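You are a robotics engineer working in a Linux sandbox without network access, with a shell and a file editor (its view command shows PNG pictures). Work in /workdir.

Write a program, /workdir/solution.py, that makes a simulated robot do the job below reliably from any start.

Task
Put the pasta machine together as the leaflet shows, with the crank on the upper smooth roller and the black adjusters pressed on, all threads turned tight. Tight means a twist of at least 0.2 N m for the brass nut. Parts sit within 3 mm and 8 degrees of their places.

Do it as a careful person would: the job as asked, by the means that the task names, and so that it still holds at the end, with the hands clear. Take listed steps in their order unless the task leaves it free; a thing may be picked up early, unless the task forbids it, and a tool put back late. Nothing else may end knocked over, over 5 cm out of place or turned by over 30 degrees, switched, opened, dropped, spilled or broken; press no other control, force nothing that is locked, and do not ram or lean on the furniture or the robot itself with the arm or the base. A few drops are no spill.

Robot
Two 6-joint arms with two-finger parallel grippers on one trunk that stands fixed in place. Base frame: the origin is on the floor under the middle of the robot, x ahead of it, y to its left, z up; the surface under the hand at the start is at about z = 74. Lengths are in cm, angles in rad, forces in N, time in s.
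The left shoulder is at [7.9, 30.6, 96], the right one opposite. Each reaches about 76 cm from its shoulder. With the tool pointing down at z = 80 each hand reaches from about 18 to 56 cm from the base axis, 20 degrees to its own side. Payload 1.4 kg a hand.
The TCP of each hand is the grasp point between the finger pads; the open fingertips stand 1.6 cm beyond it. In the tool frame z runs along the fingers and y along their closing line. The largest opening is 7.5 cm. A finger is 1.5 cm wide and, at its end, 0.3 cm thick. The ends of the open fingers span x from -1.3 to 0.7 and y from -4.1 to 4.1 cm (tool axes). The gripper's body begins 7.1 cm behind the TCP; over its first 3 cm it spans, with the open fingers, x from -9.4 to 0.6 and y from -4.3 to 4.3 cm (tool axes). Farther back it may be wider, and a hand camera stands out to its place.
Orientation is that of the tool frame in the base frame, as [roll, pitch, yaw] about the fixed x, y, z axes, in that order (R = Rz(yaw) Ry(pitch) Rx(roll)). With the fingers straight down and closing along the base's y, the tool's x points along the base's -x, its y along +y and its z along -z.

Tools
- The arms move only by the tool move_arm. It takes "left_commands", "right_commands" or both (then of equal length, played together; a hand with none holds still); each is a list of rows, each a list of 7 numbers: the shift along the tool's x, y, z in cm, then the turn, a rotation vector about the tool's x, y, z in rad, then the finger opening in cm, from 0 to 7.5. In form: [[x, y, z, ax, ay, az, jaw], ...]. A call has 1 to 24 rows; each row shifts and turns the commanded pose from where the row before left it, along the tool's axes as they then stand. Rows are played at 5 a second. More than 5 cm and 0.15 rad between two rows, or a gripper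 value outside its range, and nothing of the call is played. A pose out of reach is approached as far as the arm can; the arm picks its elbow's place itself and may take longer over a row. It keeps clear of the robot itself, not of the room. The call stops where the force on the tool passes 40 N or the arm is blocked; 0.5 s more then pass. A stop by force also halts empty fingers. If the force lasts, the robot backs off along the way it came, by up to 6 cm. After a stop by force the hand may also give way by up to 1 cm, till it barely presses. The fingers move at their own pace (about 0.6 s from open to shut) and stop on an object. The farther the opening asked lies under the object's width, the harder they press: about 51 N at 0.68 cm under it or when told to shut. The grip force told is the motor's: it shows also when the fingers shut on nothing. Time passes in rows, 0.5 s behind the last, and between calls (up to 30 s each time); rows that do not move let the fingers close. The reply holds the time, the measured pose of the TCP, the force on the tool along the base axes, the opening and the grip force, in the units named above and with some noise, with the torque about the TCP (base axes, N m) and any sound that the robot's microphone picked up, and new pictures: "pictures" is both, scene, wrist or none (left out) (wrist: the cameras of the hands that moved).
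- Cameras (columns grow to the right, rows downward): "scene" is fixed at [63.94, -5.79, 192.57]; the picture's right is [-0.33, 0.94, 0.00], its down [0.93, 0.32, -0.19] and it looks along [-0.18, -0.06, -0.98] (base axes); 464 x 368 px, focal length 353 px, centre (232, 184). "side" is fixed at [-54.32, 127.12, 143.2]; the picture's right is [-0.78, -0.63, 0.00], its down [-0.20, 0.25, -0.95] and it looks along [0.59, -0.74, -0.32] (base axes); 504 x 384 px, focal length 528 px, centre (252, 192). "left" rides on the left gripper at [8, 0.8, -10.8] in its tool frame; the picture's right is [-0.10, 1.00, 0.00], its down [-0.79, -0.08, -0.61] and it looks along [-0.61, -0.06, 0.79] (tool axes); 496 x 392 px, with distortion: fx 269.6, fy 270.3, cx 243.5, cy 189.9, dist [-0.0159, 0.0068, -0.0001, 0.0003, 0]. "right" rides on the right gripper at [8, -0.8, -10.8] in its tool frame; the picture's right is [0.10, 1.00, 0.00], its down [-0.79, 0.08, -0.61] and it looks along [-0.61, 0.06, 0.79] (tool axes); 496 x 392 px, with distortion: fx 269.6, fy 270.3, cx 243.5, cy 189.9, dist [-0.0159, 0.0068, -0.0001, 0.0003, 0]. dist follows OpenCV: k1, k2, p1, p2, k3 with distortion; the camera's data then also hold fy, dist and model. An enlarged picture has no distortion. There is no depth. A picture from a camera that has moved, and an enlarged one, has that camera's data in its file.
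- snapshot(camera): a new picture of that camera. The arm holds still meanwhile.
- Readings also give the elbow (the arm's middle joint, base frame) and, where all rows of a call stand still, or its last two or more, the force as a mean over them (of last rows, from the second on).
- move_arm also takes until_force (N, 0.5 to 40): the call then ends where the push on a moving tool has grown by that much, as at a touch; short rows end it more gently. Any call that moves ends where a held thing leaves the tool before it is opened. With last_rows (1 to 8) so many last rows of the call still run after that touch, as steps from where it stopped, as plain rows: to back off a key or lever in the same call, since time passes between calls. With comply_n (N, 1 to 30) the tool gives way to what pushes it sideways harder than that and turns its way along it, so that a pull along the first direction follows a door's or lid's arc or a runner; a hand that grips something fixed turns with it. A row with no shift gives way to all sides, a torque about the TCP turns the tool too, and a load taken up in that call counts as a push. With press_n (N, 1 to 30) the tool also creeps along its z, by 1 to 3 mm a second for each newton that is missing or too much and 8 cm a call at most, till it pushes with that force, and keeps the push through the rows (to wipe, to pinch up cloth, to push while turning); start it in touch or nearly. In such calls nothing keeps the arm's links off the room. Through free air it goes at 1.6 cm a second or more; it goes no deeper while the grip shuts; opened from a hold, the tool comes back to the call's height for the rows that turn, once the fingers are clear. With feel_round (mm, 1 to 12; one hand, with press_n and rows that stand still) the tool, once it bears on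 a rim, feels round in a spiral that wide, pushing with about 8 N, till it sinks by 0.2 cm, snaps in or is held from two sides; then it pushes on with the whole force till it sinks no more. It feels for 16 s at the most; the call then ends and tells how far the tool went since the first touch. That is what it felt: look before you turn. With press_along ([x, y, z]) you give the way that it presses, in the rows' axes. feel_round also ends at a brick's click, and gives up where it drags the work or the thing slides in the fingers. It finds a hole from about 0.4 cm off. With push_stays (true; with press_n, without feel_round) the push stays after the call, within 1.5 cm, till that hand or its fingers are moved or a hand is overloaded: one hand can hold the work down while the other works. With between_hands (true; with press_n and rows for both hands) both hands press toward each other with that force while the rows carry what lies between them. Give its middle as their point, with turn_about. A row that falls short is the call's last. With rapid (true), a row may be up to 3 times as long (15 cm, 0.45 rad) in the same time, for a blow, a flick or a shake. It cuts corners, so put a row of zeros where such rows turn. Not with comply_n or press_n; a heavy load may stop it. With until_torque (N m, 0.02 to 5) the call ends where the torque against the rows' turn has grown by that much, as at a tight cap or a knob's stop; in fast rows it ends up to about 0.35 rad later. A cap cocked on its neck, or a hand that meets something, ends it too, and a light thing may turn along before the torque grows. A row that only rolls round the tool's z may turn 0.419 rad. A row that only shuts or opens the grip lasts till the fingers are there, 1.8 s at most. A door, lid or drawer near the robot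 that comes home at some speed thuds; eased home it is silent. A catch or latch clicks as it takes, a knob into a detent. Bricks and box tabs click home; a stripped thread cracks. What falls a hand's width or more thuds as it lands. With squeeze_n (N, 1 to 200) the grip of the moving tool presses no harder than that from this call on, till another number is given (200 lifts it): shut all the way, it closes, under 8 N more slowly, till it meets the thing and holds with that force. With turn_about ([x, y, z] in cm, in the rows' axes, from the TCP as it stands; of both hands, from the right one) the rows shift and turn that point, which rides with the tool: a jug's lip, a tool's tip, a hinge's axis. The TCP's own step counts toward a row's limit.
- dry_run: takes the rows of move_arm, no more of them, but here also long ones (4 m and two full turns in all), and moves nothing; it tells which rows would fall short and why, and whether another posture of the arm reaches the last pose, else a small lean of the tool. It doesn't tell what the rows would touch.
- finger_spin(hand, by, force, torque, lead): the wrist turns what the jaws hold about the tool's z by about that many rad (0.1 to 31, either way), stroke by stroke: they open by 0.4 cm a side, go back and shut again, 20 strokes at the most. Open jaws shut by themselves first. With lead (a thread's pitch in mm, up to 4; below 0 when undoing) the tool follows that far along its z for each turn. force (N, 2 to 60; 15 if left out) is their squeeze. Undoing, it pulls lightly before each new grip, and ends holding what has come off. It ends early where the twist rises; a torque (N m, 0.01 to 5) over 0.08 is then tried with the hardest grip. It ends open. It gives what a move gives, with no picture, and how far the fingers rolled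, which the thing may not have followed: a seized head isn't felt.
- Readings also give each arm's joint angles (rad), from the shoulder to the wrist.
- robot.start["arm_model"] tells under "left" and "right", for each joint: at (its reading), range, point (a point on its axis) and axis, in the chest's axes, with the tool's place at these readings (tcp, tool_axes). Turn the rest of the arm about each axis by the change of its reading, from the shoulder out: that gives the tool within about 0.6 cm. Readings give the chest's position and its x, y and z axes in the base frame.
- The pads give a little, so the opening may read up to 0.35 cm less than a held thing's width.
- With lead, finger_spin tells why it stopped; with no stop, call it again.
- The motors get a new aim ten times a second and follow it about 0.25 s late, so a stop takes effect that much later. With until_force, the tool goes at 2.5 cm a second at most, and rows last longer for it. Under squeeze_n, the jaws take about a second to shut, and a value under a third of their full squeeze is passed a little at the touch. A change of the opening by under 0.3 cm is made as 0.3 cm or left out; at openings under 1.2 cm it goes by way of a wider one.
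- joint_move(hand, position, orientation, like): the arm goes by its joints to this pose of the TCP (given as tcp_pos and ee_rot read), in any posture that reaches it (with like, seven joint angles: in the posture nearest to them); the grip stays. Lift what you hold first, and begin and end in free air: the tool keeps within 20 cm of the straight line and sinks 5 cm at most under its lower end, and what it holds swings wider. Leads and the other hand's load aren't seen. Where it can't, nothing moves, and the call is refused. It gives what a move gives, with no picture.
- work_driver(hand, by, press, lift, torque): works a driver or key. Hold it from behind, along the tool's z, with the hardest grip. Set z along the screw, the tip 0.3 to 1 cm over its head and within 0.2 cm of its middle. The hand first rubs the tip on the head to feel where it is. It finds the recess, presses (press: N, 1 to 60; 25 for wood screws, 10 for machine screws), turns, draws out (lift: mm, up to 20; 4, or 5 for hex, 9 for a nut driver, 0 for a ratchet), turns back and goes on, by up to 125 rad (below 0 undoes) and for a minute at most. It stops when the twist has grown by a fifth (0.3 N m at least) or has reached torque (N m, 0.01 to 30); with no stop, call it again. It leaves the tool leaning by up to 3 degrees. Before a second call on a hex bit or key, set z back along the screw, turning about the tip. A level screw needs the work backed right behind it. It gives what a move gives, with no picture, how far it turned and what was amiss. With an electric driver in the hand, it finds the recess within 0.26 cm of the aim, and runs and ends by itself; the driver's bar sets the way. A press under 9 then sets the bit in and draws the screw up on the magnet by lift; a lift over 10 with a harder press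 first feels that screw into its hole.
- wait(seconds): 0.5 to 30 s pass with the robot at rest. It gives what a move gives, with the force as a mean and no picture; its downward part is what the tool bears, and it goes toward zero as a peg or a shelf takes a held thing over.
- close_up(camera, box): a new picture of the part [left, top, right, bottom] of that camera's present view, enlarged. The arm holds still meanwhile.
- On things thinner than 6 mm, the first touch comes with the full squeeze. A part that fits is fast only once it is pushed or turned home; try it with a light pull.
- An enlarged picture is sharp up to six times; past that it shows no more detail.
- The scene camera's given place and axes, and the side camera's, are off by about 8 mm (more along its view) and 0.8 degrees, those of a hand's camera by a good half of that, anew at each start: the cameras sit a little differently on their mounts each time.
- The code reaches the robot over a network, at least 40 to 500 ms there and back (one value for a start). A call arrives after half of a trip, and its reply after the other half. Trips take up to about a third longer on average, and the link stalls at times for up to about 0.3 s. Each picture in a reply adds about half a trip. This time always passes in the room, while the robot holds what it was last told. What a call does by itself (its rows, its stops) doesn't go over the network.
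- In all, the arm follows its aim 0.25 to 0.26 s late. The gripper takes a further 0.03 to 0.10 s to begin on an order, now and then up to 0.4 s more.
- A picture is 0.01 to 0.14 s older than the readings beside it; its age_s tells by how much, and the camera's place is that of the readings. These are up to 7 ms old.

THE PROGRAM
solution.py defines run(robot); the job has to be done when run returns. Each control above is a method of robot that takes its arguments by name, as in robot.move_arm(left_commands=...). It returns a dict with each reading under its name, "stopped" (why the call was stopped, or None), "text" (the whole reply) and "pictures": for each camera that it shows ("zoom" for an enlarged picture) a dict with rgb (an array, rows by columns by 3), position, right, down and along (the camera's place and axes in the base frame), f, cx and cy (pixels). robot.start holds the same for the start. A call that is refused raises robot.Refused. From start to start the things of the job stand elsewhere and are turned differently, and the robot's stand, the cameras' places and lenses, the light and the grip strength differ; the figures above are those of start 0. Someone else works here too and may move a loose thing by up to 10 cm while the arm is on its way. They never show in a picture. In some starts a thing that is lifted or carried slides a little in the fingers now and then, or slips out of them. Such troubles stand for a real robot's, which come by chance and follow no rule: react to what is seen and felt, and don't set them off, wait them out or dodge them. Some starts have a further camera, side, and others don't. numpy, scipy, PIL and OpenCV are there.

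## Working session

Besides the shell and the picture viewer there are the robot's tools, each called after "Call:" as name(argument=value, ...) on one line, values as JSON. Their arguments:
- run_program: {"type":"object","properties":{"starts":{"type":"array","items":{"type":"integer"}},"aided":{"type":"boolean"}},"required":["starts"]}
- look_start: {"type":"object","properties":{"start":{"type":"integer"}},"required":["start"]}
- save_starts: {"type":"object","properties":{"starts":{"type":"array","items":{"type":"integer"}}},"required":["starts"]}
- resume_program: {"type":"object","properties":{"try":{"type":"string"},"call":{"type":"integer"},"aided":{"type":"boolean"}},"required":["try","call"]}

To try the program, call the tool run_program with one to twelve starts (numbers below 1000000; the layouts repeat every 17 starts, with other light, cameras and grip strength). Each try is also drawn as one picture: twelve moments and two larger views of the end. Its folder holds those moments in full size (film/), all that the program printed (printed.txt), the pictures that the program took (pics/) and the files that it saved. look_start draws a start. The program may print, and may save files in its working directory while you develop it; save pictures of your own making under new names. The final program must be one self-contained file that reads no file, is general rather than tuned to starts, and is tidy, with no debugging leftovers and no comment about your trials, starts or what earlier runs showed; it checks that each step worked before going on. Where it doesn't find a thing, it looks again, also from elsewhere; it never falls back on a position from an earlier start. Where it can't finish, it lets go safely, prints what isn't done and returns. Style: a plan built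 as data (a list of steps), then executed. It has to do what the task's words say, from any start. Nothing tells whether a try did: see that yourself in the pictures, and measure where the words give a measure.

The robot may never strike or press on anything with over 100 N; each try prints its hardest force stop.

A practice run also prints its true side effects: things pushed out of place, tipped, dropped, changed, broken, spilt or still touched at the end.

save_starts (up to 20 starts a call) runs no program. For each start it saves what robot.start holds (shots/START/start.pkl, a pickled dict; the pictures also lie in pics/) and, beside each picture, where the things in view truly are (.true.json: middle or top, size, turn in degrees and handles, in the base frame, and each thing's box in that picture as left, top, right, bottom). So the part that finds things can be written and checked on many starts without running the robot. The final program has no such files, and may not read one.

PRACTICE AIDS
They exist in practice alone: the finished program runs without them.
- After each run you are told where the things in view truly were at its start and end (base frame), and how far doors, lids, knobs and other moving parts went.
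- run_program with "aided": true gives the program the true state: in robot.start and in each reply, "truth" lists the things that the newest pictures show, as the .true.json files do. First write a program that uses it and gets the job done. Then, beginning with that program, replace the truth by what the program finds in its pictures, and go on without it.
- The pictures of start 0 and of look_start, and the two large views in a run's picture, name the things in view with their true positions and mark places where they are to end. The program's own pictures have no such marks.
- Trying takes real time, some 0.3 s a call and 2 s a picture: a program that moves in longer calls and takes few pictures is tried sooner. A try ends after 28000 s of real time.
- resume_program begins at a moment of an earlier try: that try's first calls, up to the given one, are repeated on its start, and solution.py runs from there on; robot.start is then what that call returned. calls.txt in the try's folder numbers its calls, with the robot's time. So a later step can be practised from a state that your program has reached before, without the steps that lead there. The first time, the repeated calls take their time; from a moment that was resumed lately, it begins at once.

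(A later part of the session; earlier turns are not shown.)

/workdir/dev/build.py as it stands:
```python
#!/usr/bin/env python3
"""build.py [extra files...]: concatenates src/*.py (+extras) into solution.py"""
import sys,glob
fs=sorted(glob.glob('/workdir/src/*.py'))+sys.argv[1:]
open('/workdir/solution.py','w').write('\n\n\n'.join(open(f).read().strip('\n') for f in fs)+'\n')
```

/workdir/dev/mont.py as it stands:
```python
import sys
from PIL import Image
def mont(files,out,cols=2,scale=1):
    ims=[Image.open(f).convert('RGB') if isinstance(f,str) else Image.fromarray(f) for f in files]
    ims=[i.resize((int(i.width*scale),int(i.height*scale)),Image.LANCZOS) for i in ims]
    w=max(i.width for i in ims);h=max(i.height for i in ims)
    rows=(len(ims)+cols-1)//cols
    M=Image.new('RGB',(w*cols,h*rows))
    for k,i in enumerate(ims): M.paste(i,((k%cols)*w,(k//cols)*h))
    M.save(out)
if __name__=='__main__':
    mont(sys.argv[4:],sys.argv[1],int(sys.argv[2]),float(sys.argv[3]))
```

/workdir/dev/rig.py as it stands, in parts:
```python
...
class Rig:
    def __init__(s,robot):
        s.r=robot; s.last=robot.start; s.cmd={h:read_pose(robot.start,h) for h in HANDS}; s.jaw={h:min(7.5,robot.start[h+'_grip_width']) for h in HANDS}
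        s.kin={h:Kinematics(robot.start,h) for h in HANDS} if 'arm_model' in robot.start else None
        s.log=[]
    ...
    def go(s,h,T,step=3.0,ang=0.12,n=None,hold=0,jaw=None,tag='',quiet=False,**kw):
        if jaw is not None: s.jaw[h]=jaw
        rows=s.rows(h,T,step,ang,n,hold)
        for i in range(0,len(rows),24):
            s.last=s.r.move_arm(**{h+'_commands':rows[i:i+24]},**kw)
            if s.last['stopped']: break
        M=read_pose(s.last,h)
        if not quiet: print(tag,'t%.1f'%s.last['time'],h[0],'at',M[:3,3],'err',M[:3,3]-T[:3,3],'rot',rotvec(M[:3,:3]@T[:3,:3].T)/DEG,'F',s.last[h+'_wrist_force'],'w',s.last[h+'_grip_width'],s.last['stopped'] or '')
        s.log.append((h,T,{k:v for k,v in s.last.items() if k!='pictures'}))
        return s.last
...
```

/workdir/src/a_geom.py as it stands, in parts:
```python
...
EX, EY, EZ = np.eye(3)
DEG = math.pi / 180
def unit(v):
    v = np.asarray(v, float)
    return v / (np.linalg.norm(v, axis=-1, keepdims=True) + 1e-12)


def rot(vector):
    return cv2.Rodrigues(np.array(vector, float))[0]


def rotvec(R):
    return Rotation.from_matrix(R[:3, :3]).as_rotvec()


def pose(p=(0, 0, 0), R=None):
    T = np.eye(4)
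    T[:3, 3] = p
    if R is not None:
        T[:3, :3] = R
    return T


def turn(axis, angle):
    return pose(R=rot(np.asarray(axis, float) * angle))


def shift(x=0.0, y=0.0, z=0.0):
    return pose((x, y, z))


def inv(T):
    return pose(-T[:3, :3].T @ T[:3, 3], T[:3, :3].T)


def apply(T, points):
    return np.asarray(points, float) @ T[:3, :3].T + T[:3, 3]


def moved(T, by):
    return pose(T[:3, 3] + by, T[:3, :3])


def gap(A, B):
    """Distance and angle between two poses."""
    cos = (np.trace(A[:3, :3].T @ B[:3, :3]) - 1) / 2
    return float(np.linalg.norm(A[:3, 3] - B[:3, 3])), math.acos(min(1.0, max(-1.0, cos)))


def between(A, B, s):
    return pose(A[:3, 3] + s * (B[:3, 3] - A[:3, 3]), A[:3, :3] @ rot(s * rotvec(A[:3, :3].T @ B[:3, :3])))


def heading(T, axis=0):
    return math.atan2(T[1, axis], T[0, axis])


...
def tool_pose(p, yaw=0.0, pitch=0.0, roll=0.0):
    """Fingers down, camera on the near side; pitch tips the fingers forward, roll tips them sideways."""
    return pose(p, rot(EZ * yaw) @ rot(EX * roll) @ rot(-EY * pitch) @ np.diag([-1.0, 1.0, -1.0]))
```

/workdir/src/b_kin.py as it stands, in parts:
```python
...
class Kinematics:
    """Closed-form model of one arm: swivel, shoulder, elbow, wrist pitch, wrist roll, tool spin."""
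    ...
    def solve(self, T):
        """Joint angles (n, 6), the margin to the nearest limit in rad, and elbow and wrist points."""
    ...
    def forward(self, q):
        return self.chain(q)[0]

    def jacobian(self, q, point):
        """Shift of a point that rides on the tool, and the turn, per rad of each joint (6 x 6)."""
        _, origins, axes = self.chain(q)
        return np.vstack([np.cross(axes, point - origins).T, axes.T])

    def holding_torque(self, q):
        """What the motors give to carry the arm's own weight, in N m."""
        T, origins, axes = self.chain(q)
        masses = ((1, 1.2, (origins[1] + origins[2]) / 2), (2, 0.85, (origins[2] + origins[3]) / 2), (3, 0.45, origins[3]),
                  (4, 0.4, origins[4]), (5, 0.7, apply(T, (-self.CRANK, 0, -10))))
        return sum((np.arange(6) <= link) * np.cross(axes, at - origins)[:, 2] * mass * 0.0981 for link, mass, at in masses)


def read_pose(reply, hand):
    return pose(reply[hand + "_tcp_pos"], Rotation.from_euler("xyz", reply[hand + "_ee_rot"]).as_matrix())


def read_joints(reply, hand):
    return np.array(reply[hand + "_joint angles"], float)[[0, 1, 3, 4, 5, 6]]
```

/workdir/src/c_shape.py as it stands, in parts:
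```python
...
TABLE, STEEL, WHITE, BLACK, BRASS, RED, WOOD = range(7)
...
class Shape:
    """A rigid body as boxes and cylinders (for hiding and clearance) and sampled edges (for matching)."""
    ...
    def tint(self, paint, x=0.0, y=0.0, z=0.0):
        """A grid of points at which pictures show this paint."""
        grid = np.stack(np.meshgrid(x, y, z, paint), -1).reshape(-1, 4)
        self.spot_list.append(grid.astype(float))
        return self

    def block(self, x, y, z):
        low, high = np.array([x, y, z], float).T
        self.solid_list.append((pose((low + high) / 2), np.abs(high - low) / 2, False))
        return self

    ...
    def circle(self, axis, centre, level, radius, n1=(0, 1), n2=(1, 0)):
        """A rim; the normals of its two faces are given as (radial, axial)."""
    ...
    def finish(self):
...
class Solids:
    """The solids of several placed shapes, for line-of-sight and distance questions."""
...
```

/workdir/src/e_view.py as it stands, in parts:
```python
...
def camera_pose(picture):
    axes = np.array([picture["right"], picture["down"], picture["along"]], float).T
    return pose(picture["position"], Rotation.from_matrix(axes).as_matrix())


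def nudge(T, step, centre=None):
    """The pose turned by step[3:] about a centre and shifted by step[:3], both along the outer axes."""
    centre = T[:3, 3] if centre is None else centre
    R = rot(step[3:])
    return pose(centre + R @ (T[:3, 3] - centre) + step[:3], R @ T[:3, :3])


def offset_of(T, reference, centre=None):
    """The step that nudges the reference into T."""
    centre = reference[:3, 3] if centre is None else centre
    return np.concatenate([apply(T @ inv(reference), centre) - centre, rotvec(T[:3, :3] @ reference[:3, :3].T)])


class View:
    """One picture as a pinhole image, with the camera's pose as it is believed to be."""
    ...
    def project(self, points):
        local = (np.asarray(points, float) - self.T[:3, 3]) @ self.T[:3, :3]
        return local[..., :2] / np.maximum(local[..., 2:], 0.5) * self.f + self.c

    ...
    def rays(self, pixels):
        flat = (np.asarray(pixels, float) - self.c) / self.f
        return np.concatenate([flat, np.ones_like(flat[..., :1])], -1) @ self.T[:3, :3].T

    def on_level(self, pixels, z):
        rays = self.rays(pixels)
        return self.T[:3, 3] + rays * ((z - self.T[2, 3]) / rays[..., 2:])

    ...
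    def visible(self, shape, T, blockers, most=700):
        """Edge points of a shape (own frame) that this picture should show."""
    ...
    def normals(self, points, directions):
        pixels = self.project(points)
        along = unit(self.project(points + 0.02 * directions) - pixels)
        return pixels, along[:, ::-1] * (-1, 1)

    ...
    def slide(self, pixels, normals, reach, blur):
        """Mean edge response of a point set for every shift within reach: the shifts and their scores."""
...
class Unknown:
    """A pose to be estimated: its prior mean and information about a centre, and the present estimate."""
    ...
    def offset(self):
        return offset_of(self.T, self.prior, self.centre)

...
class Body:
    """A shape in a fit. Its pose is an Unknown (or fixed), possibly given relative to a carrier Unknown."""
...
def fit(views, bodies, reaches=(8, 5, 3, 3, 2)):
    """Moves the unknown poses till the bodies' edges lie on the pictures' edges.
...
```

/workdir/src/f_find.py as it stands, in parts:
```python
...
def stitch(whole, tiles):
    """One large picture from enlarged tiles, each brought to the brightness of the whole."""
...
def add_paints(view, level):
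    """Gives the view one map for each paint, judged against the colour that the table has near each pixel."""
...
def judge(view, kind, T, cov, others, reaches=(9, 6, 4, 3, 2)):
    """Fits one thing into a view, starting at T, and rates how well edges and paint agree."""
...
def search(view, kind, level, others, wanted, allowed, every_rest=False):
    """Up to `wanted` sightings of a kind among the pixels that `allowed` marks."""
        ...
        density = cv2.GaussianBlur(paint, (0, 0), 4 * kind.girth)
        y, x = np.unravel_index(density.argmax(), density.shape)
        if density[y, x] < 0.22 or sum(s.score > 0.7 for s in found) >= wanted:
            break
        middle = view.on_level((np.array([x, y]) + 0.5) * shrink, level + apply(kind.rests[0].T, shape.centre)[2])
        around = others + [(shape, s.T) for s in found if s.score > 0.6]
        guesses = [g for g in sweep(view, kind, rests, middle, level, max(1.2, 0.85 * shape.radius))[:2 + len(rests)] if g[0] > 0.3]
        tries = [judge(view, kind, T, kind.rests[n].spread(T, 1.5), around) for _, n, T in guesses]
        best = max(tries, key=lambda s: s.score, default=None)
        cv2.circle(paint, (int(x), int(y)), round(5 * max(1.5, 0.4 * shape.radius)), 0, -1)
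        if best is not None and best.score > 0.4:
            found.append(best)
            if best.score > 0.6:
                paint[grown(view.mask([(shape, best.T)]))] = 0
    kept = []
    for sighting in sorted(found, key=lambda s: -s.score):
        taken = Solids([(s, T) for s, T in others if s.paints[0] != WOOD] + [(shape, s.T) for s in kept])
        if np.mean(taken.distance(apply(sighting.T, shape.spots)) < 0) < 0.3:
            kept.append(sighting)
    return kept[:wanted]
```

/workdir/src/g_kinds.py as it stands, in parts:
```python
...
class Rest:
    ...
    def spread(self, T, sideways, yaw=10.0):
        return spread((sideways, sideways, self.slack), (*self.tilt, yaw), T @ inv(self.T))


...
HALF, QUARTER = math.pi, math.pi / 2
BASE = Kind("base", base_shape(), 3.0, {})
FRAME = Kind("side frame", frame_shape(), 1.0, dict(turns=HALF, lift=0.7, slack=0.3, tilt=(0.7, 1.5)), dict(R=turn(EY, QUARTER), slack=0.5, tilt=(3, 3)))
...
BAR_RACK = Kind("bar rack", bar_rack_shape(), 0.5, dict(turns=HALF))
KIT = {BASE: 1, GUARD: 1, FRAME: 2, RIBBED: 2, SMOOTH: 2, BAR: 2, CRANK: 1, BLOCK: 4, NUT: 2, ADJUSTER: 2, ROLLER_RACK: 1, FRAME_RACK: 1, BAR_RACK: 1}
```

```bash
cd /workdir; cat > src/h_calib.py <<'E'
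# ---------------------------------------------------------------- what the readings get wrong

STIFFNESS = np.array([80.0, 80.0, 80.0, 12.0, 10.0, 10.0])
PLAY_TORQUE = np.array([0.25, 0.25, 0.25, 0.08, 0.08, 0.08])


def skew(v):
    return np.cross(np.eye(3), v)


class Calibration:
    """Kalman filter for the machine's pose, the cameras' mounts and each joint's offset, play and flex."""

    SCENE, MACHINE = slice(0, 6), slice(6, 12)
    TERMS = ("offset", "mount", "play", "flex", "drift")
    DRIFT = np.array([0.8, 1.0, 1.0, 1.5, 1.5, 1.5]) * 1e-3

    def __init__(self, level):
        self.machine = shift(z=level)
        self.x = np.zeros(12 + 12 * len(self.TERMS))
        sd = np.zeros(len(self.x))
        sd[self.SCENE] = (0.8, 0.8, 1.6, DEG, DEG, DEG)
        sd[self.MACHINE] = (3, 3, 0.3, 0.05 * DEG, 0.05 * DEG, 6 * DEG)
        self.at = {(hand, term): slice(12 + 6 * (len(self.TERMS) * i + k), 18 + 6 * (len(self.TERMS) * i + k))
                   for i, hand in enumerate(HANDS) for k, term in enumerate(self.TERMS)}
        for hand in HANDS:
            sd[self.at[hand, "offset"]] = 0.025
            sd[self.at[hand, "mount"]] = (0.35, 0.35, 0.45, 0.4 * DEG, 0.4 * DEG, 0.4 * DEG)
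            self.x[self.at[hand, "play"]] = np.array([2.5, 1.5, 1.0, 1.0, 2.0, 1.0]) * 1e-3
            sd[self.at[hand, "play"]] = 1.2e-3
            self.x[self.at[hand, "flex"]] = np.array([0.4, 0.7, 0.5, 3.0, 1.5, 1.5]) * 1e-3
            sd[self.at[hand, "flex"]] = np.array([0.3, 0.3, 0.3, 1.5, 1.5, 1.5]) * 1e-3
            sd[self.at[hand, "drift"]] = self.DRIFT
        self.P = np.diag(sd ** 2)
        self.posture = dict.fromkeys(HANDS, np.zeros(6))

    @property
    def level(self):
        return self.machine[2, 3]

    def error(self, hand, torque):
        """True joint angles less the read ones."""
        term = lambda name: self.x[self.at[hand, name]]
        return term("offset") + term("drift") - term("play") * np.tanh(torque / PLAY_TORQUE) - term("flex") * torque

    def mount(self, hand, stated):
        return nudge(stated, self.x[self.at[hand, "mount"]])

    def scene(self, stated):
        return nudge(stated, self.x[self.SCENE])

    def loosen(self, sideways, degrees):
        """The machine may have moved on the table."""
        self.P[self.MACHINE, self.MACHINE] += spread((sideways, sideways, 0), (0, 0, degrees))

    def move_on(self, hand, q):
        """Errors that belong to one posture fade as the arm leaves it."""
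        keep = math.exp(-np.linalg.norm(q - self.posture[hand]) / 0.8)
        at = self.at[hand, "drift"]
        self.x[at] *= keep
        self.P[at] *= keep
        self.P[:, at] *= keep
        self.P[at, at] += np.diag((1 - keep ** 2) * self.DRIFT ** 2)
        self.posture[hand] = q

    def against_machine(self, camera):
        H = np.zeros((6, len(self.x)))
        H[:, self.MACHINE] = -np.eye(6)
        H[:3, 9:12] = skew(camera[:3, 3] - self.machine[:3, 3])
        return H

    def scene_rows(self, camera):
        """How the camera's pose against the machine depends on the state, and the noise on it."""
        H = self.against_machine(camera)
        H[:, self.SCENE] = np.eye(6)
        return H, spread(0.03, 0.01)

    def hand_rows(self, hand, kin, q, torque, camera):
        H, J = self.against_machine(camera), kin.jacobian(q, camera[:3, 3])
        H[:, self.at[hand, "offset"]] = H[:, self.at[hand, "drift"]] = J
        H[:, self.at[hand, "play"]] = -J * np.tanh(torque / PLAY_TORQUE)
        H[:, self.at[hand, "flex"]] = -J * torque
        H[:, self.at[hand, "mount"]] = np.kron(np.eye(2), kin.forward(q)[:3, :3])
        return H, J @ J.T * 0.4e-3 ** 2 + spread(0.012, 0.04)

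    def expect(self, rows):
        H, noise = rows
        return H @ self.P @ H.T + noise

    def absorb(self, rows, camera):
        """Takes in the result of a fit whose camera started from expect(rows)."""
        S = self.expect(rows)
        K = np.linalg.solve(S, rows[0] @ self.P).T
        self.x += K @ camera.offset
        self.P -= K @ (S - camera.cov) @ K.T
        self.P = (self.P + self.P.T) / 2
        self.machine = nudge(self.machine, self.x[self.MACHINE])
        self.x[self.MACHINE] = 0
E
cat > src/i_arm.py <<'E'
# ---------------------------------------------------------------- the arms

FIN_Z = (-4.8, -4.0, -3.0, -2.0, -1.0, 0.0, 1.6)
FIN_BACK = (-8.6, -6.4, -4.9, -3.8, -2.9, -2.0, -0.6)
FIN_THICK = (2.9, 2.4, 1.9, 1.35, 0.85, 0.5, 0.3)
FIN_FRONT, WIDEST = 0.65, 7.5


def finger_balls():
    """Balls (x, y, z, radius) that fill one finger, with its inner face at y = 0."""
    balls = []
    for z in (1.45, 0.95, 0.35, -0.35, -1.15, -2.05, -3.05, -4.2):
        radius = np.interp(z, FIN_Z, FIN_THICK) / 2
        front, back = FIN_FRONT - radius, np.interp(z, FIN_Z, FIN_BACK) + radius
        balls += [(x, radius, z, radius) for x in np.linspace(back, front, 1 + math.ceil((front - back) / max(0.6, 1.5 * radius)))]
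    return np.array(balls)


FINGER = finger_balls()
PALM = np.array([(x, y, -7.2, 1.45) for x in np.linspace(-8.3, -0.6, 5) for y in np.linspace(-3.2, 3.2, 4)]
                + [(-4.4, 0, -10.5, 3.3), (-4.4, 0, -13.5, 3.4), (-4.4, 0, -16.6, 3.9)] + [(x, 0, -12.3, 1.0) for x in (0, 2, 4, 6)])


def hand_shape(opening):
    """The gripper as it hides things from its own camera."""
    s = Shape().block((-9.4, 0.6), (-4.4, 4.4), (-8.3, -6.1))
    levels = (1.7, 0.8, 0.0, -1.0, -2.0, -3.0, -4.0, -6.2)
    for front, rear in zip(levels, levels[1:]):
        for side in (-1, 1):
            across = side * (opening / 2 - 0.08), side * (opening / 2 + np.interp(rear, FIN_Z, FIN_THICK) + 0.1)
            s.block((np.interp(rear, FIN_Z, FIN_BACK), FIN_FRONT + 0.1), across, (rear, front))
    return s.finish()


class Friction:
    """Learns how far each joint's command has to lead it, from the lead that is left when the joint stops."""

    LOCAL = np.array([1.5, 2.5, 2.5, 2.5, 2.0, 2.0]) * 1e-3

    def __init__(self):
        base, per_load = np.array([6, 9, 8, 19, 15, 14]) * 1e-3, np.array([0, 1.7, 1.6, 4, 4, 0]) * 1e-3
        self.terms = np.stack([base, per_load, *np.zeros((3, 6))], 1)
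        self.P = np.array([np.diag(np.square([0.3 * b, 0.3 * p, 0.5 * p, l, l])) for b, p, l in zip(base, per_load, self.LOCAL)])
        self.posture = np.zeros(6)

    @staticmethod
    def features(way, torque):
        return np.stack([way, way * np.abs(torque), torque, way, np.ones(6)], 1)

    def lead(self, way, torque):
        return (self.terms * self.features(way, torque)).sum(1)

    def learn(self, q, way, torque, lead):
        keep = np.ones(5)
        keep[3:] = math.exp(-0.03 - np.linalg.norm(q - self.posture) / 0.6)
        self.posture, self.terms = q, self.terms * keep
        self.P = self.P * np.outer(keep, keep) + np.eye(5) * (1 - keep ** 2) * self.LOCAL[:, None, None] ** 2
        surprise = lead - self.lead(way, torque)
        for j, row in enumerate(self.features(way, torque)):
            if way[j]:
                pull = self.P[j] @ row
                total = row @ pull + 0.8e-3 ** 2
                total = max(total, surprise[j] ** 2 / 16)
                self.terms[j] += pull * surprise[j] / total
                self.P[j] -= np.outer(pull, pull) / total


class Arm:
    """One arm: where it truly is, and commands that take it to true poses in spite of friction."""

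    def __init__(self, robot, hand, calibration):
        self.robot, self.hand, self.calibration = robot, hand, calibration
        self.kin, self.friction = Kinematics(robot.start, hand), Friction()
        self.command = read_pose(robot.start, hand)
        self.lens = robot.start["pictures"][hand]
        self.stated_mount = inv(self.command) @ camera_pose(self.lens)
        self.jaw, self.load, self.adrift = WIDEST, 0.0, True
        self.held, self.hold = None, None
        self.note(robot.start)

    def note(self, reply):
        """Takes in the readings of a reply; pose and joint readings together are steadier than either."""
        q, T = read_joints(reply, self.hand), read_pose(reply, self.hand)
        weights = np.repeat([1 / 0.01, 1 / 1e-3], 3)
        J = self.kin.jacobian(q, T[:3, 3]) * weights[:, None]
        self.read = q + np.linalg.solve(J.T @ J + np.eye(6) / 0.4e-3 ** 2, J.T @ (weights * offset_of(T, self.kin.forward(q))))
        self.width, self.reply = reply[self.hand + "_grip_width"], reply
        self.aim = self.kin.solve(self.command)[0][0]
        self.torque = self.kin.holding_torque(self.read) + STIFFNESS * (self.aim - self.read)

    @property
    def q(self):
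        return self.read + self.calibration.error(self.hand, self.torque)

    @property
    def tool(self):
        return self.kin.forward(self.q)

    @property
    def mount(self):
        return self.calibration.mount(self.hand, self.stated_mount)

    @property
    def camera(self):
        return self.tool @ self.mount

    @property
    def grasp(self):
        """The held thing's pose in the tool frame."""
        return self.mount @ self.hold

    def hand_balls(self, opening):
        right = FINGER + (0, opening / 2, 0, 0)
        return np.vstack([right, right * (1, -1, 1, 1), PALM, (8.5, self.stated_mount[1, 3], -11.8, 1.55)])

    def balls(self, tools, opening):
        """Centres (n, balls, 3) and radii of the balls that fill hand and arm at these tool poses."""
        tools, own = np.reshape(tools, (-1, 4, 4)), self.hand_balls(opening)
        elbow, wrist, centre = np.moveaxis(self.kin.solve(tools)[2], 1, 0)
        links = [a + s * (b - a) for a, b in ((self.kin.root + 0 * elbow, elbow), (elbow, wrist)) for s in np.linspace(0.2, 1, 5)]
        links = np.stack(links + [(wrist + centre) / 2], 1)
        hand = own[:, :3] @ tools[:, :3, :3].transpose(0, 2, 1) + tools[:, None, :3, 3]
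        return np.concatenate([hand, links], 1), np.concatenate([own[:, 3], np.full(links.shape[1], 4.8)])

    def torque_for(self, q, force, point=None):
        """Joint torques with which the hand pushes with this force (N) at a point of the tool frame."""
        at = apply(self.kin.forward(q), (0, 0, 0) if point is None else point)
        return self.kin.jacobian(q, at)[:3].T @ force / 100

    def aims(self, path, force=(0, 0, 0), point=None):
        """Commanded joint angles that make the true ones follow a path, and the way each joint is last driven."""
        stuck, way, aims = self.q, np.zeros(6), []
        for q in path:
            driven = np.abs(q - stuck) > 0.0008
            way = np.where(driven, np.sign(q - stuck), way)
            stuck = np.where(driven, q, stuck)
            own = self.kin.holding_torque(q)
            extra = self.torque_for(q, EZ * self.load) + self.torque_for(q, np.array(force, float), point)
            lead = self.friction.lead(way, own + extra) + extra / STIFFNESS
            aims.append(stuck - self.calibration.error(self.hand, own + STIFFNESS * lead) + lead)
        return aims, way

    def rows(self, aims):
        """Rows that lead the commanded pose through these joint angles."""
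        rows = []
        for q in aims:
            start, goal = self.command, self.kin.forward(np.clip(q, *self.kin.limits.T))
            distance, angle = gap(start, goal)
            count = math.ceil(max(distance / 4.9, angle / 0.147, 1e-6))
            for k in range(count):
                after = between(start, goal, (k + 1) / count)
                step = inv(self.command) @ after
                rows.append([*step[:3, 3].tolist(), *rotvec(step).tolist(), self.jaw])
                self.command = after
        return rows

    def still(self, count):
        return [[0, 0, 0, 0, 0, 0, self.jaw]] * count

    def halted(self, reply):
        """After a stop, or a move that the robot steered itself, the command starts afresh at the read pose."""
        self.command, self.adrift = read_pose(reply, self.hand), True
        self.note(reply)

    def play(self, rows, **options):
        for first in range(0, len(rows), 24):
            reply = self.robot.move_arm(**{self.hand + "_commands": rows[first:first + 24]}, **options)
            if reply["stopped"]:
                trace("stopped", self.hand, reply["text"][:300])
                self.halted(reply)
                return False
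        self.note(reply)
        return True

    def anchor(self):
        """Sets the commanded pose to a known one; needs free air."""
        T = self.command
        reply = self.robot.joint_move(hand=self.hand, position=T[:3, 3].tolist(),
                                      orientation=Rotation.from_matrix(T[:3, :3]).as_euler("xyz").tolist())
        self.adrift = False
        self.note(reply)

    def follow(self, path, free=True, rest=1, force=(0, 0, 0), point=None):
        """Moves along true joint angles; in free air the outcome teaches the friction model."""
        aims, way = self.aims(path, force, point)
        before = self.q
        done = self.play(self.rows(aims) + self.still(rest))
        if done and free and not self.adrift:
            extra = self.torque_for(self.read, EZ * self.load)
            own = self.kin.holding_torque(self.read) + extra
            lead = self.aim - self.read - extra / STIFFNESS
            record("friction", self.hand, self.read, way, own, lead, self.friction.lead(way, own), self.q - before, path[-1] - self.q, len(path), rest)
            self.friction.learn(self.read, way, own, lead)
        return done

    def line(self, goal, step, start=None):
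        start = self.tool if start is None else start
        distance, angle = gap(start, goal)
        count = math.ceil(max(distance, 25 * angle, 0.01) / step)
        shares = np.arange(1, count + 1) / count
        if count > 1:
            shares = np.concatenate([[0.25 / count], shares[:-1], [1 - 0.3 / count, 1]])
        return list(self.kin.solve(np.array([between(start, goal, s) for s in shares]))[0])

    def glide(self, goal, step=1.5, **options):
        return self.follow(self.line(goal, step), **options)

    def miss(self, goal, point=(0, 0, 0)):
        """From a point of the tool frame to where it would be at the goal."""
        return apply(goal, point) - apply(self.tool, point)

    def settle(self, goal, tolerance=0.05, point=(0, 0, 0), tries=5):
        for k in range(tries):
            if np.linalg.norm(self.miss(goal, point)) < tolerance and gap(self.tool, goal)[1] < 0.16 * tolerance:
                break
            if not self.glide(goal):
                return False
            record("settle", self.hand, k, self.miss(goal, point), gap(self.tool, goal)[1])
        return True

    def grip(self, opening, **options):
        self.jaw = float(np.clip(opening, 0, WIDEST))
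        return self.play(self.still(2), **options)
E
cat > src/j_world.py <<'E'
# ---------------------------------------------------------------- what is where

class Trouble(Exception):
    """A step did not work out."""


class Thing:
    """A part or rack: loose on the table, in a hand, or seated at a pose in the machine's frame."""

    def __init__(self, sighting):
        self.kind, self.shape = sighting.kind, sighting.kind.shape
        self.T, self.cov, self.seat = sighting.T, sighting.cov, None

    @property
    def centre(self):
        return apply(self.T, self.shape.centre)


STAND = Shape().block((-20, 14.5), (-42, 42), (0, 91)).finish()


def surface_balls(shape, spacing=1.2):
    """Points over a shape's solids, close enough together for clearance checks."""
    points = []
    for T, half, is_round in shape.solid_list:
        grid = np.stack(np.meshgrid(*(np.linspace(-1, 1, 1 + math.ceil(2 * h / spacing)) for h in half)), -1).reshape(-1, 3)
        grid = grid[np.abs(grid).max(1) == 1]
        if is_round:
            grid[:, :2] /= np.maximum(1, np.hypot(grid[:, :1], grid[:, 1:2]))
        points.append(apply(T, grid * half))
    return np.vstack(points)


class World:
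    """The robot's picture of the table, and the looks that keep it true."""

    def __init__(self, robot):
        self.robot = robot
        self.calibration = Calibration(74.0)
        self.arms = {hand: Arm(robot, hand, self.calibration) for hand in HANDS}
        self.lens = robot.start["pictures"]["scene"]
        self.things, self.fixtures, self.outline = [], [(STAND, np.eye(4))], None
        self.has_machine = False

    @property
    def machine(self):
        return self.calibration.machine

    @property
    def level(self):
        return self.calibration.level

    def other(self, arm):
        return self.arms[HANDS[arm.hand == "left"]]

    def loose(self, kind=None):
        held = [arm.held for arm in self.arms.values()]
        return [t for t in self.things if t.seat is None and t not in held and kind in (None, t.kind)]

    def built(self):
        return [(BASE.shape, self.machine)] * self.has_machine + [(t.shape, self.machine @ t.seat) for t in self.things if t.seat is not None]

    def placed(self, but=()):
        """Shapes and poses of all that stands on the table."""
        return self.built() + [(t.shape, t.T) for t in self.loose() if t not in but]

    def obstacles(self, but=(), more=()):
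        return Solids(self.placed(but) + self.fixtures + list(more))

    # -- pictures

    def expected_view(self, arm=None):
        """A camera's present view, without taking a picture."""
        if arm is None:
            return View(self.lens, self.calibration.scene(camera_pose(self.lens)))
        return View(dict(arm.lens, dist=0), arm.camera)

    def close_up(self, arm, points, border=0.0):
        """An enlarged picture, by a hand's camera or else the scene's, that shows these points."""
        whole = self.expected_view(arm)
        points = np.reshape(points, (-1, 3))
        pixels, pad = whole.project(points), border * whole.scale(points.mean(0))
        low, high = np.clip(pixels.min(0) - pad, 0, whole.size), np.clip(pixels.max(0) + pad, 0, whole.size)
        half = whole.size / 2 * np.clip(((high - low) / whole.size).max(), 1 / 6, 1)
        middle = np.clip((low + high) / 2, half, whole.size - half)
        box = np.round(np.concatenate([middle - half, middle + half])).astype(int).tolist()
        reply = self.robot.close_up(camera=arm.hand if arm else "scene", box=box)
        if arm and arm.hand + "_tcp_pos" in reply:
            arm.note(reply)
        return View(reply["pictures"]["zoom"], self.expected_view(arm).T)

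    def arm_mask(self, view, poses):
        mask = np.zeros(view.size[::-1], np.uint8)
        for arm, T in poses:
            centres, radii = arm.balls(T, arm.width)
            for centre, radius in zip(centres[0], radii):
                if (centre - view.T[:3, 3]) @ view.T[:3, 2] > 3:
                    cv2.circle(mask, view.project(centre).astype(int).tolist(), int((radius + 1.2) * view.scale(centre)), 1, -1)
        return mask > 0

    def work_area(self, view, far=82):
        mask = np.zeros(view.size[::-1], np.uint8)
        corners = [(x, y, self.level) for x, y in ((16, -62), (far, -62), (far, 62), (16, 62))]
        return cv2.fillConvexPoly(mask, view.project(corners).astype(np.int32), 1) > 0

    def overview(self):
        """The work area from the scene camera, put together from enlarged tiles."""
        whole = self.robot.snapshot(camera="scene")["pictures"]["scene"]
        view = self.expected_view()
        tile = (view.size * min(1.0, view.scale(np.array([50, 0, self.level])) / 11)).astype(int)
        y, x = np.nonzero(self.work_area(view))
        cover = lambda v, n, limit: np.linspace(v.min(), max(v.min(), v.max() - n), math.ceil((np.ptp(v) + 1) / (n - 2))).clip(0, limit - n).astype(int)
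        tiles = [self.robot.close_up(camera="scene", box=[int(v) for v in (left, top, left + tile[0], top + tile[1])])["pictures"]["zoom"]
                 for top in cover(y, tile[1], view.size[1]) for left in cover(x[(y >= top) & (y < top + tile[1])], tile[0], view.size[0])]
        return add_paints(View(stitch(whole, tiles), view.T), self.level)

    def table_top(self, view):
        """Marks the pixels of the table that neither the arms nor the leaflet cover; notes the table's outline and the leaflet."""
        scale = view.scale(np.array([50, 0, self.level])) / 4
        small = lambda image: cv2.resize(image.astype(np.uint8), None, fx=0.25, fy=0.25, interpolation=cv2.INTER_AREA)
        disc = lambda cm: cv2.getStructuringElement(cv2.MORPH_ELLIPSE, (2 * round(cm * scale / 2) + 1,) * 2)
        hull = lambda mask: cv2.convexHull(np.argwhere(mask)[:, ::-1] * 4 + 2)
        filled = lambda corners: cv2.fillConvexPoly(np.zeros(view.size[::-1], np.uint8), corners, 1)
        arms = self.arm_mask(view, [(arm, arm.tool) for arm in self.arms.values()])
        labels, _ = ndimage.label(cv2.erode(small(view.paints[TABLE]), disc(1)) > 200)
        sizes = np.bincount(labels.ravel())[1:]
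        corners = hull(np.isin(labels, 1 + np.flatnonzero(sizes > 0.1 * sizes.max())))
        top = cv2.dilate(filled(corners), np.ones((int(14 * scale),) * 2)) > 0
        paper = cv2.morphologyEx(small(view.paints[STEEL] * (top & ~arms)), cv2.MORPH_OPEN, disc(0.5)) > 128
        paper = ndimage.binary_fill_holes(cv2.morphologyEx(paper.astype(np.uint8), cv2.MORPH_CLOSE, disc(1)))
        labels, count = ndimage.label(cv2.morphologyEx(paper.astype(np.uint8), cv2.MORPH_OPEN, disc(5)))
        beyond = ~small(self.work_area(view, 78)).astype(bool) | (ndimage.binary_erosion(np.ones_like(paper), iterations=3) == 0)
        sheet = np.isin(labels, [k for k in range(1, count + 1) if beyond[labels == k].any()])
        if self.outline is None:
            self.outline = view.on_level(corners[:, 0], self.level)[:, :2].astype(np.float32)
        if sheet.any():
            top &= cv2.dilate(filled(hull(sheet)), np.ones((int(4 * scale),) * 2)) == 0
            self.fixtures[1:] = [leaflet_at(view.on_level(hull(sheet)[:, 0], self.level))]
        return top & ~arms & self.work_area(view)

    def survey(self):
        """Looks over the whole table for the machine and for all loose things."""
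        view = self.overview()
        allowed = self.table_top(view)
        if not (self.has_machine and self.sight_machine(None, view)):
            self.find_machine(view, allowed)
        known, others = self.loose(), self.built()
        self.things = [t for t in self.things if t not in known]
        for kind, count in KIT.items():
            count -= sum(t.kind is kind for t in self.things)
            found = search(view, kind, self.level, others, count, allowed) if count else []
            things = [Thing(sighting) for sighting in found]
            for thing in things:
                thing.cov = thing.cov + spread((0.35, 0.35, 0.05), (0, 0, 1))
            unseen = [t for t in known if t.kind is kind and not allowed[tuple(np.clip(view.project(t.centre), 0, view.size - 1).astype(int)[::-1])]]
            things += unseen[:count - len(things)]
            trace("survey", kind.name, [(s.centre.round(1).tolist(), round(heading(s.T) / DEG), round(s.score, 2)) for s in found])
            self.things += things
            others += [(t.shape, t.T) for t in things]

    def find_machine(self, view, allowed):
        found = search(view, BASE, self.level, [], 1, allowed)
        if not found:
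            raise Trouble("the machine's base is not in sight")
        self.calibration.machine = pose((*found[0].T[:2, 3], self.level), rot(EZ * heading(found[0].T)))
        self.calibration.loosen(3, 6)
        self.has_machine = True
        self.sight_machine(None, view)

    def riders(self, arm, camera):
        """The hand and what it holds, as bodies that ride with its camera."""
        bodies = [Body(hand_shape(arm.width), inv(arm.mount), camera, matched=False)]
        return bodies + ([Body(arm.held.shape, arm.hold, camera, matched=False)] if arm.held else [])

    def sight_machine(self, arm, view):
        """Fits the machine into a picture and corrects the calibration by it; tells whether it was seen well."""
        calibration = self.calibration
        if arm:
            calibration.move_on(arm.hand, arm.q)
            view.T = arm.camera
            rows = calibration.hand_rows(arm.hand, arm.kin, arm.q, arm.torque, view.T)
        else:
            rows = calibration.scene_rows(view.T)
        camera = Unknown(view.T, calibration.expect(rows))
        marks = [Body(shape, T, matched=shape in LANDMARKS) for shape, T in self.built()]
        hiding = [Body(t.shape, t.T, matched=False) for t in self.loose() if t.shape.radius > 6] + (self.riders(arm, camera) if arm else [])
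        support, seen = align(view, camera, marks, hiding, apply(self.machine, (0, 0, 4)))
        strain = camera.offset @ camera.info @ camera.offset
        trace("sight", arm and arm.hand, "support %.2f seen %d strain %.1f" % (support, seen, strain), camera.offset[:3], camera.offset[3:] / DEG)
        record("sight", arm and (arm.hand, arm.read, arm.torque), inv(self.machine) @ camera.T, camera.cov, support)
        good = support > 0.6 and seen > 80 and strain < 80
        if good:
            calibration.absorb(rows, camera)
        view.T = self.expected_view(arm).T
        return good


LANDMARKS = (BASE.shape, FRAME.shape)


def leaflet_at(outline):
    """The leaflet as a board that leans back from the near edge of its outline on the table's plane."""
    sides = [(a, b) for a, b in zip(outline, np.roll(outline, -1, 0)) if abs(b[1] - a[1]) > 2 * abs(b[0] - a[0])]
    weigh = lambda side: abs(side[1][1] - side[0][1]) * (max(side[0][0], side[1][0]) < outline[:, 0].min() + 10)
    a, b = sorted(max(sides, key=weigh), key=lambda p: p[1]) if sides else (outline[0], outline[0] + EY)
    T = pose(a, rot(EZ * math.atan2(a[0] - b[0], b[1] - a[1])))
    local = apply(inv(T), outline)
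    near = local[local[:, 0] < 8]
    board = Shape().block((0, 6), (near[:, 1].min() - 3, near[:, 1].max() + 3), (-3, 32)).finish()
    return board, T @ shift(local[:, 0].min() - 1) @ turn(EY, 20 * DEG)


def align(view, camera, marks, hiding, middle):
    """Moves a camera till known bodies lie on its picture, searching as widely as the camera is uncertain."""
    across = view.T[:3, :2].T @ np.hstack([-np.eye(3), skew(middle - view.T[:3, 3])])
    doubt = math.sqrt(np.linalg.eigvalsh(across @ camera.cov @ across.T).max()) * view.scale(middle)
    starts = [view.T]
    if doubt > 4:
        blur, ranked = int(np.clip(doubt / 5, 3, 6)), []
        roll = math.sqrt(view.T[:3, 2] @ camera.cov[3:, 3:] @ view.T[:3, 2])
        blockers, stated = Solids((b.shape, b.T) for b in marks + hiding), view.T
        sets = [(b, view.visible(b.shape, b.T, blockers, 120)) for b in marks if b.matched]
        points = np.vstack([apply(b.T, e[:, :3]) for b, e in sets])
        directions = np.vstack([e[:, 3:] @ b.T[:3, :3].T for b, e in sets])
        for angle in np.linspace(-2.5, 2.5, 1 + 2 * round(roll / DEG)) * roll * (roll > 0.5 * DEG) if len(points) else ():
            view.T = nudge(stated, np.concatenate([[0, 0, 0], unit(middle - stated[:3, 3]) * angle]))
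            shifts, score = view.slide(*view.normals(points, directions), int(min(3.5 * doubt + 4, 30 * blur)), blur)
            pixel = view.project(middle)
            swing = np.cross(unit(view.rays(pixel + shifts[score.argmax()])), unit(view.rays(pixel)))
            ranked.append((score.max(), nudge(view.T, np.concatenate([[0, 0, 0], swing]))))
        starts = [T for _, T in sorted(ranked, key=lambda item: -item[0])[:3]] + [stated] * (doubt < 10)
    outcomes = [(0.0, 0, camera.prior, camera.cov)]
    for T in starts:
        view.T = camera.T = T
        fit([(view, camera)], marks + hiding, (12, 8, 6, 4, 3, 3, 2) if doubt > 2 else (7, 5, 4, 3, 2))
        seen = sum(b.seen for b in marks)
        outcomes.append((sum(b.support * b.seen for b in marks) / max(seen, 1), seen, camera.T, camera.cov))
        if outcomes[-1][0] > 0.82:
            break
    support, seen, camera.T, camera.cov = max(outcomes, key=lambda outcome: outcome[0])
    return support, seen
E
cat > src/k_motion.py <<'E'
# ---------------------------------------------------------------- moving about without touching anything

def clearance(world, arm, tools, opening, solids, carried=None):
    """For each tool pose the least distance from arm, hand and carried points to table, things and the other arm."""
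    tools = np.reshape(tools, (-1, 4, 4))
    centres, radii = arm.balls(tools, opening)
    if carried is not None:
        centres = np.concatenate([centres, carried @ tools[:, :3, :3].transpose(0, 2, 1) + tools[:, None, :3, 3]], 1)
        radii = np.concatenate([radii, np.full(len(carried), 0.3)])
    room = np.minimum(centres[..., 2] - world.level, SIDE_LIMIT - np.abs(centres[..., 1])) - radii
    small = radii < 2
    for chosen, within in ((small, 4.5), (~small, 8.0)):
        points = centres[:, chosen].reshape(-1, 3)
        distance = solids.distance(points, within).reshape(len(tools), -1) - radii[chosen]
        room[:, chosen] = np.minimum(room[:, chosen], distance)
    return room.min(1)


SIDE_LIMIT = 64.0


def arm_room(world, arm, tools):
    other = world.other(arm)
    mine, radii = arm.balls(tools, arm.width)
    theirs, sizes = other.balls(other.tool, other.width)
    a, b = radii > 1.1, sizes > 1.1
    apart = np.linalg.norm(mine[:, a, None] - theirs[0, b], axis=3) - radii[a, None] - sizes[b]
    return apart.min((1, 2))


def joint_path(arm, corners, pace=1.0):
    """Joint angles row by row along straight pieces, gentle at both ends."""
    dense = np.vstack([np.linspace(a, b, 12, endpoint=False) for a, b in zip(corners, corners[1:])] + [corners[-1]])
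    poses = [arm.kin.forward(q) for q in dense]
    rows = np.cumsum([0] + [max(d / 3.6, a / 0.125, 1e-9) for d, a in map(gap, poses, poses[1:])]) / pace
    ease = np.array([0.25, 0.85])
    marks = np.concatenate([ease, np.linspace(0.85, rows[-1] - 0.85, math.ceil(rows[-1] - 1.7) + 1)[1:-1], rows[-1] - ease[::-1], rows[-1:]]) \
        if rows[-1] > 2.2 else rows[-1] * np.array([0.15, 0.5, 0.85, 1])
    return np.stack([np.interp(marks, rows, column) for column in dense.T], 1)


def route(world, arm, goal, opening):
    """Corners in joint space of a way to the goal that keeps clear of everything, or None."""
    start, end = arm.q, arm.kin.solve(goal)[0][0]
    solids = world.obstacles()
    carried = apply(arm.grasp, surface_balls(arm.held.shape, 2.0)) if arm.held else None
    room = lambda tools: np.minimum(clearance(world, arm, tools, opening, solids, carried), arm_room(world, arm, tools) - 2)
    ends = np.array([arm.tool, goal])
    slack = room(ends) - 0.25

    def raised(q, height):
        T = arm.kin.forward(q)
        straight, margin, _ = arm.kin.solve(moved(T, (0, 0, height)))
        return straight[0] if margin[0] > 0.05 else q - np.eye(6)[1] * height / max(30.0, np.linalg.norm(T[:2, 3] - arm.kin.root[:2]))

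    def is_clear(a, b):
        count = 2 + int(np.abs(b - a) @ (50, 50, 40, 25, 20, 10) / 2.0)
        tools = np.array([arm.kin.forward(q) for q in np.linspace(a, b, min(count, 45))])
        away = np.linalg.norm(tools[:, None, :3, 3] - ends[:, :3, 3], axis=2)
        return (room(tools) >= np.minimum(2.0, (slack + 0.12 * away).min(1))).all()

    heights, known = (0, 4, 8, 13, 19, 26), {}
    for up, down in sorted(((u, d) for u in heights for d in heights), key=sum):
        corners = [start, raised(start, up), raised(end, down), end]
        for key, a, b in ((("up", up), *corners[:2]), (("down", down), *corners[2:]), ((up, down), *corners[1:3])):
            if key not in known:
                known[key] = key in (("up", 0), ("down", 0)) or is_clear(a, b)
            if not known[key]:
                break
        else:
            return corners
    return None


def travel(world, arm, goal, opening=None, rest=1):
    """Takes the hand to a pose through free air; the other arm makes way if it has to."""
    opening = arm.jaw if opening is None else opening
    wide = arm.width if arm.held else max(opening, arm.width)
    corners = route(world, arm, goal, wide)
    if corners is None and not is_parked(world.other(arm)):
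        park(world, world.other(arm))
        corners = route(world, arm, goal, wide)
    if corners is None:
        raise Trouble(f"the {arm.hand} arm finds no free way")
    arm.jaw = float(min(opening, WIDEST))
    if not arm.follow(joint_path(arm, corners), rest=rest):
        raise Trouble(f"the {arm.hand} arm was stopped on its way")
    if arm.adrift:
        arm.anchor()


def parking_poses(arm):
    """Poses with the hand drawn in high beside its shoulder."""
    outward = -arm.kin.side
    return [tool_pose(arm.kin.root + (radius * math.cos(a), outward * radius * math.sin(a), 5), outward * a)
            for a, radius in np.array([(0.2, 16), (0.7, 16), (-0.5, 16), (-1.0, 14), (-1.45, 12.5)])]


def is_parked(arm):
    return gap(arm.tool, parking_poses(arm)[0])[0] < 3


def park(world, arm):
    if not is_parked(arm):
        corners = route(world, arm, parking_poses(arm)[0], arm.width)
        if corners is None or not arm.follow(joint_path(arm, corners)):
            raise Trouble(f"the {arm.hand} arm cannot draw back")


def clear_the_view(world, choice=0):
    """Parks both arms where they hide least of the table from the scene camera."""
    view = world.expected_view()
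    area = world.work_area(view) & ~world.work_area(view, 22)
    for arm in world.arms.values():
        poses = parking_poses(arm)
        hidden = [(world.arm_mask(view, [(arm, T)]) & area).sum() + 30 * k for k, T in enumerate(poses)]
        travel(world, arm, poses[np.argsort(hidden)[choice % len(poses)]])


def viewing_poses(world, arm, target, count, near=20, far=36):
    """Random tool poses, well clear of everything, from which the hand's camera sees the target."""
    random = np.random.default_rng(count + len(world.things))
    sight, tools = arm.mount[:3, :3] @ unit((0, -0.3, 1)), []
    towards = math.atan2(*(target - arm.kin.root)[1::-1])
    for _ in range(count):
        R = tool_pose((0, 0, 0), towards + random.uniform(-1.7, 1.7), random.uniform(-0.7, 0.9), random.uniform(-0.7, 0.7))[:3, :3]
        if (R @ sight)[2] < -0.5:
            tools.append(pose(target - random.uniform(near, far) * R @ sight - R @ arm.mount[:3, 3], R))
    tools = np.array(tools)
    q, margin, _ = arm.kin.solve(tools)
    tools = tools[(margin > 0.15) & (np.abs(q[:, 4] - QUARTER) < 1.0) & (tools[:, 2, 3] > world.level + 14)]
    return tools[np.minimum(clearance(world, arm, tools, arm.width, world.obstacles()), arm_room(world, arm, tools) - 3) > 2.9] if len(tools) else tools


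def look_at_machine(world, arm):
    view = world.close_up(arm, apply(world.machine, BASE.shape.corners), 1.0 + 3 * world.calibration.doubt(arm))
    return world.sight_machine(arm, view)


def calibrate(world, arm, looks):
    """Looks at the machine from the poses that tell most about the arm's errors."""
    calibration = world.calibration
    park(world, world.other(arm))
    tools = list(viewing_poses(world, arm, apply(world.machine, (-1.8, 0, 3)), 500))
    good = 0
    for _ in range(2 * looks):
        def worth(T):
            q = arm.kin.solve(T)[0][0]
            rows = calibration.hand_rows(arm.hand, arm.kin, q, arm.kin.holding_torque(q), T @ arm.mount)
            return np.linalg.slogdet(calibration.expect(rows) + spread(0.05, 0.1))[1] - 0.5 * np.abs(q - arm.q).max()
        if good == looks or not tools:
            break
        travel(world, arm, tools.pop(int(np.argmax([worth(T) for T in tools]))), rest=2)
        good += look_at_machine(world, arm)
    if good < looks - 1:
        raise Trouble(f"the {arm.hand} hand's camera does not make out the machine")
E
python3 - <<'E'
p='/workdir/src/h_calib.py'; s=open(p).read()
s=s.replace('''    def absorb(self''','''    def doubt(self, arm):
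        """How far off, in cm, the machine may lie from where the arm's camera expects it."""
        S = self.expect(self.hand_rows(arm.hand, arm.kin, arm.q, arm.torque, arm.camera))
        A = np.hstack([-np.eye(3), skew(self.machine[:3, 3] - arm.camera[:3, 3])])
        return math.sqrt(np.linalg.eigvalsh(A @ S @ A.T).max())

    def absorb(self''')
open(p,'w').write(s)
p='/workdir/src/g_kinds.py'; s=open(p).read()
s=s.replace('KIT = {BASE: 1, ','KIT = {')
open(p,'w').write(s)
p='/workdir/src/f_find.py'; s=open(p).read()
s=s.replace('''        best = max(tries, key=lambda s: s.score, default=None)
''','''        best = max(tries, key=lambda s: s.score, default=None)
        if best is not None and kind.rests[0].turns > 4:
            back = nudge(best.T, np.array([0, 0, 0, 0, 0, math.pi]), best.centre)
            best = max(best, judge(view, kind, back, kind.rests[0].spread(back, 1.0), around), key=lambda s: s.score)
''')
open(p,'w').write(s)
E
cat > dev/trace.py <<'E'
import pickle, sys, os
np.set_printoptions(precision=2,suppress=True,linewidth=200)
cv2.setNumThreads(1)
_LOG=open('log.txt','w',buffering=1); _REC=open('rec.pkl','wb'); _T0=time.time()
def trace(*a): print('%4.0f/%3.0f'%(time.time()-_T0,time.process_time()),*a,file=_LOG)
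def record(*a): pickle.dump(a,_REC); _REC.flush()
E
cat >> dev/lib.py <<'E'
def trace(*a): print(*a)
def record(*a): pass
def recs(d,kind=None):
    out=[]
    with open(d+'/rec.pkl','rb') as f:
        while True:
            try: out.append(pickle.load(f))
            except Exception: break
    return [r[1:] for r in out if r[0]==kind] if kind else out
E
cat > /tmp/x.py <<'E'
def run(robot):
    world=World(robot)
    clear_the_view(world); world.survey()
    for arm in world.arms.values():
        calibrate(world,arm,6); c=world.calibration
        for t in c.TERMS: trace(t,c.x[c.at[arm.hand,t]]*(1e3 if t!='mount' else np.repeat([1,57.3],3)),np.sqrt(np.diag(c.P))[c.at[arm.hand,t]]*(1e3 if t!='mount' else np.repeat([1,57.3],3)))
        trace(world.machine[:3,3],heading(world.machine)/DEG)
        rng=np.random.default_rng(1)
        for k in range(4):
            T=tool_pose((rng.uniform(30,42),-arm.kin.side*rng.uniform(5,30),92),rng.uniform(-.5,.5),rng.uniform(0,.6))
            if arm.kin.margin(T)[0]<.1: continue
            travel(world,arm,T); 
            for i in range(3):
                arm.settle(T,.04); T=moved(T,rng.normal(0,.15,3))
            arm.glide(moved(T,(0,0,-2))); record('glide',arm.miss(moved(T,(0,0,-2))))
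    trace('end',arm.reply['time'])
E
python3 dev/build.py dev/trace.py /tmp/x.py; cd dev; cat > /tmp/f.py <<'E'
from lib import *
class R: start=start(2)
w=World(R)
for a in w.arms.values():
    P=np.array(parking_poses(a)); print(a.kin.solve(P)[:2], clearance(w,a,P,7.5,w.obstacles()))
E
python3 - < /tmp/f.py
```

```text
(array([[-0.2  , -0.252,  1.925,  1.468,  1.571,  0.   ],
       [-0.7  , -0.252,  1.925,  1.468,  1.571,  0.   ],
       [ 0.5  , -0.252,  1.925,  1.468,  1.571,  0.   ],
       [ 1.   , -0.328,  1.978,  1.491,  1.571,  0.   ],
       [ 1.45 , -0.385,  2.014,  1.512,  1.571,  0.   ]]), array([0.067, 0.067, 0.067, 0.045, 0.023])) [2.95 2.95 2.95 2.95 2.95]
(array([[-0.2  , -0.252,  1.925,  1.468,  1.571,  0.   ],
       [-0.7  , -0.252,  1.925,  1.468,  1.571, -0.   ],
       [ 0.5  , -0.252,  1.925,  1.468,  1.571, -0.   ],
       [ 1.   , -0.328,  1.978,  1.491,  1.571, -0.   ],
       [ 1.45 , -0.385,  2.014,  1.512,  1.571, -0.   ]]), array([0.067, 0.067, 0.067, 0.045, 0.023])) [2.95 2.95 2.95 2.95 2.95]
```

```bash
cd /workdir; python3 - <<'E'
p='/workdir/src/k_motion.py'; s=open(p).read()
s=s.replace('''outward * radius * math.sin(a), 5), outward * a)
            for a, radius in np.array([(0.2, 16), (0.7, 16), (-0.5, 16), (-1.0, 14), (-1.45, 12.5)])]''','''outward * radius * math.sin(a), 4), outward * a, -0.2)
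            for a, radius in ((0.2, 13), (0.7, 13), (-0.5, 13), (-1.0, 11), (-1.45, 9))]''')
open(p,'w').write(s)
E
python3 dev/build.py dev/trace.py /tmp/x.py; cd dev; python3 - < /tmp/f.py | tail -5
```

```text
(array([[-0.2  , -0.195,  1.975,  1.562,  1.571, -0.   ],
       [-0.7  , -0.195,  1.975,  1.562,  1.571, -0.   ],
       [ 0.5  , -0.195,  1.975,  1.562,  1.571, -0.   ],
       [ 1.   , -0.273,  2.034,  1.58 ,  1.571, -0.   ],
       [ 1.45 , -0.351,  2.087,  1.605,  1.571, -0.   ]]), array([-0.026, -0.026, -0.026, -0.044, -0.069])) [2.95 2.95 2.95 2.95 2.95]
```

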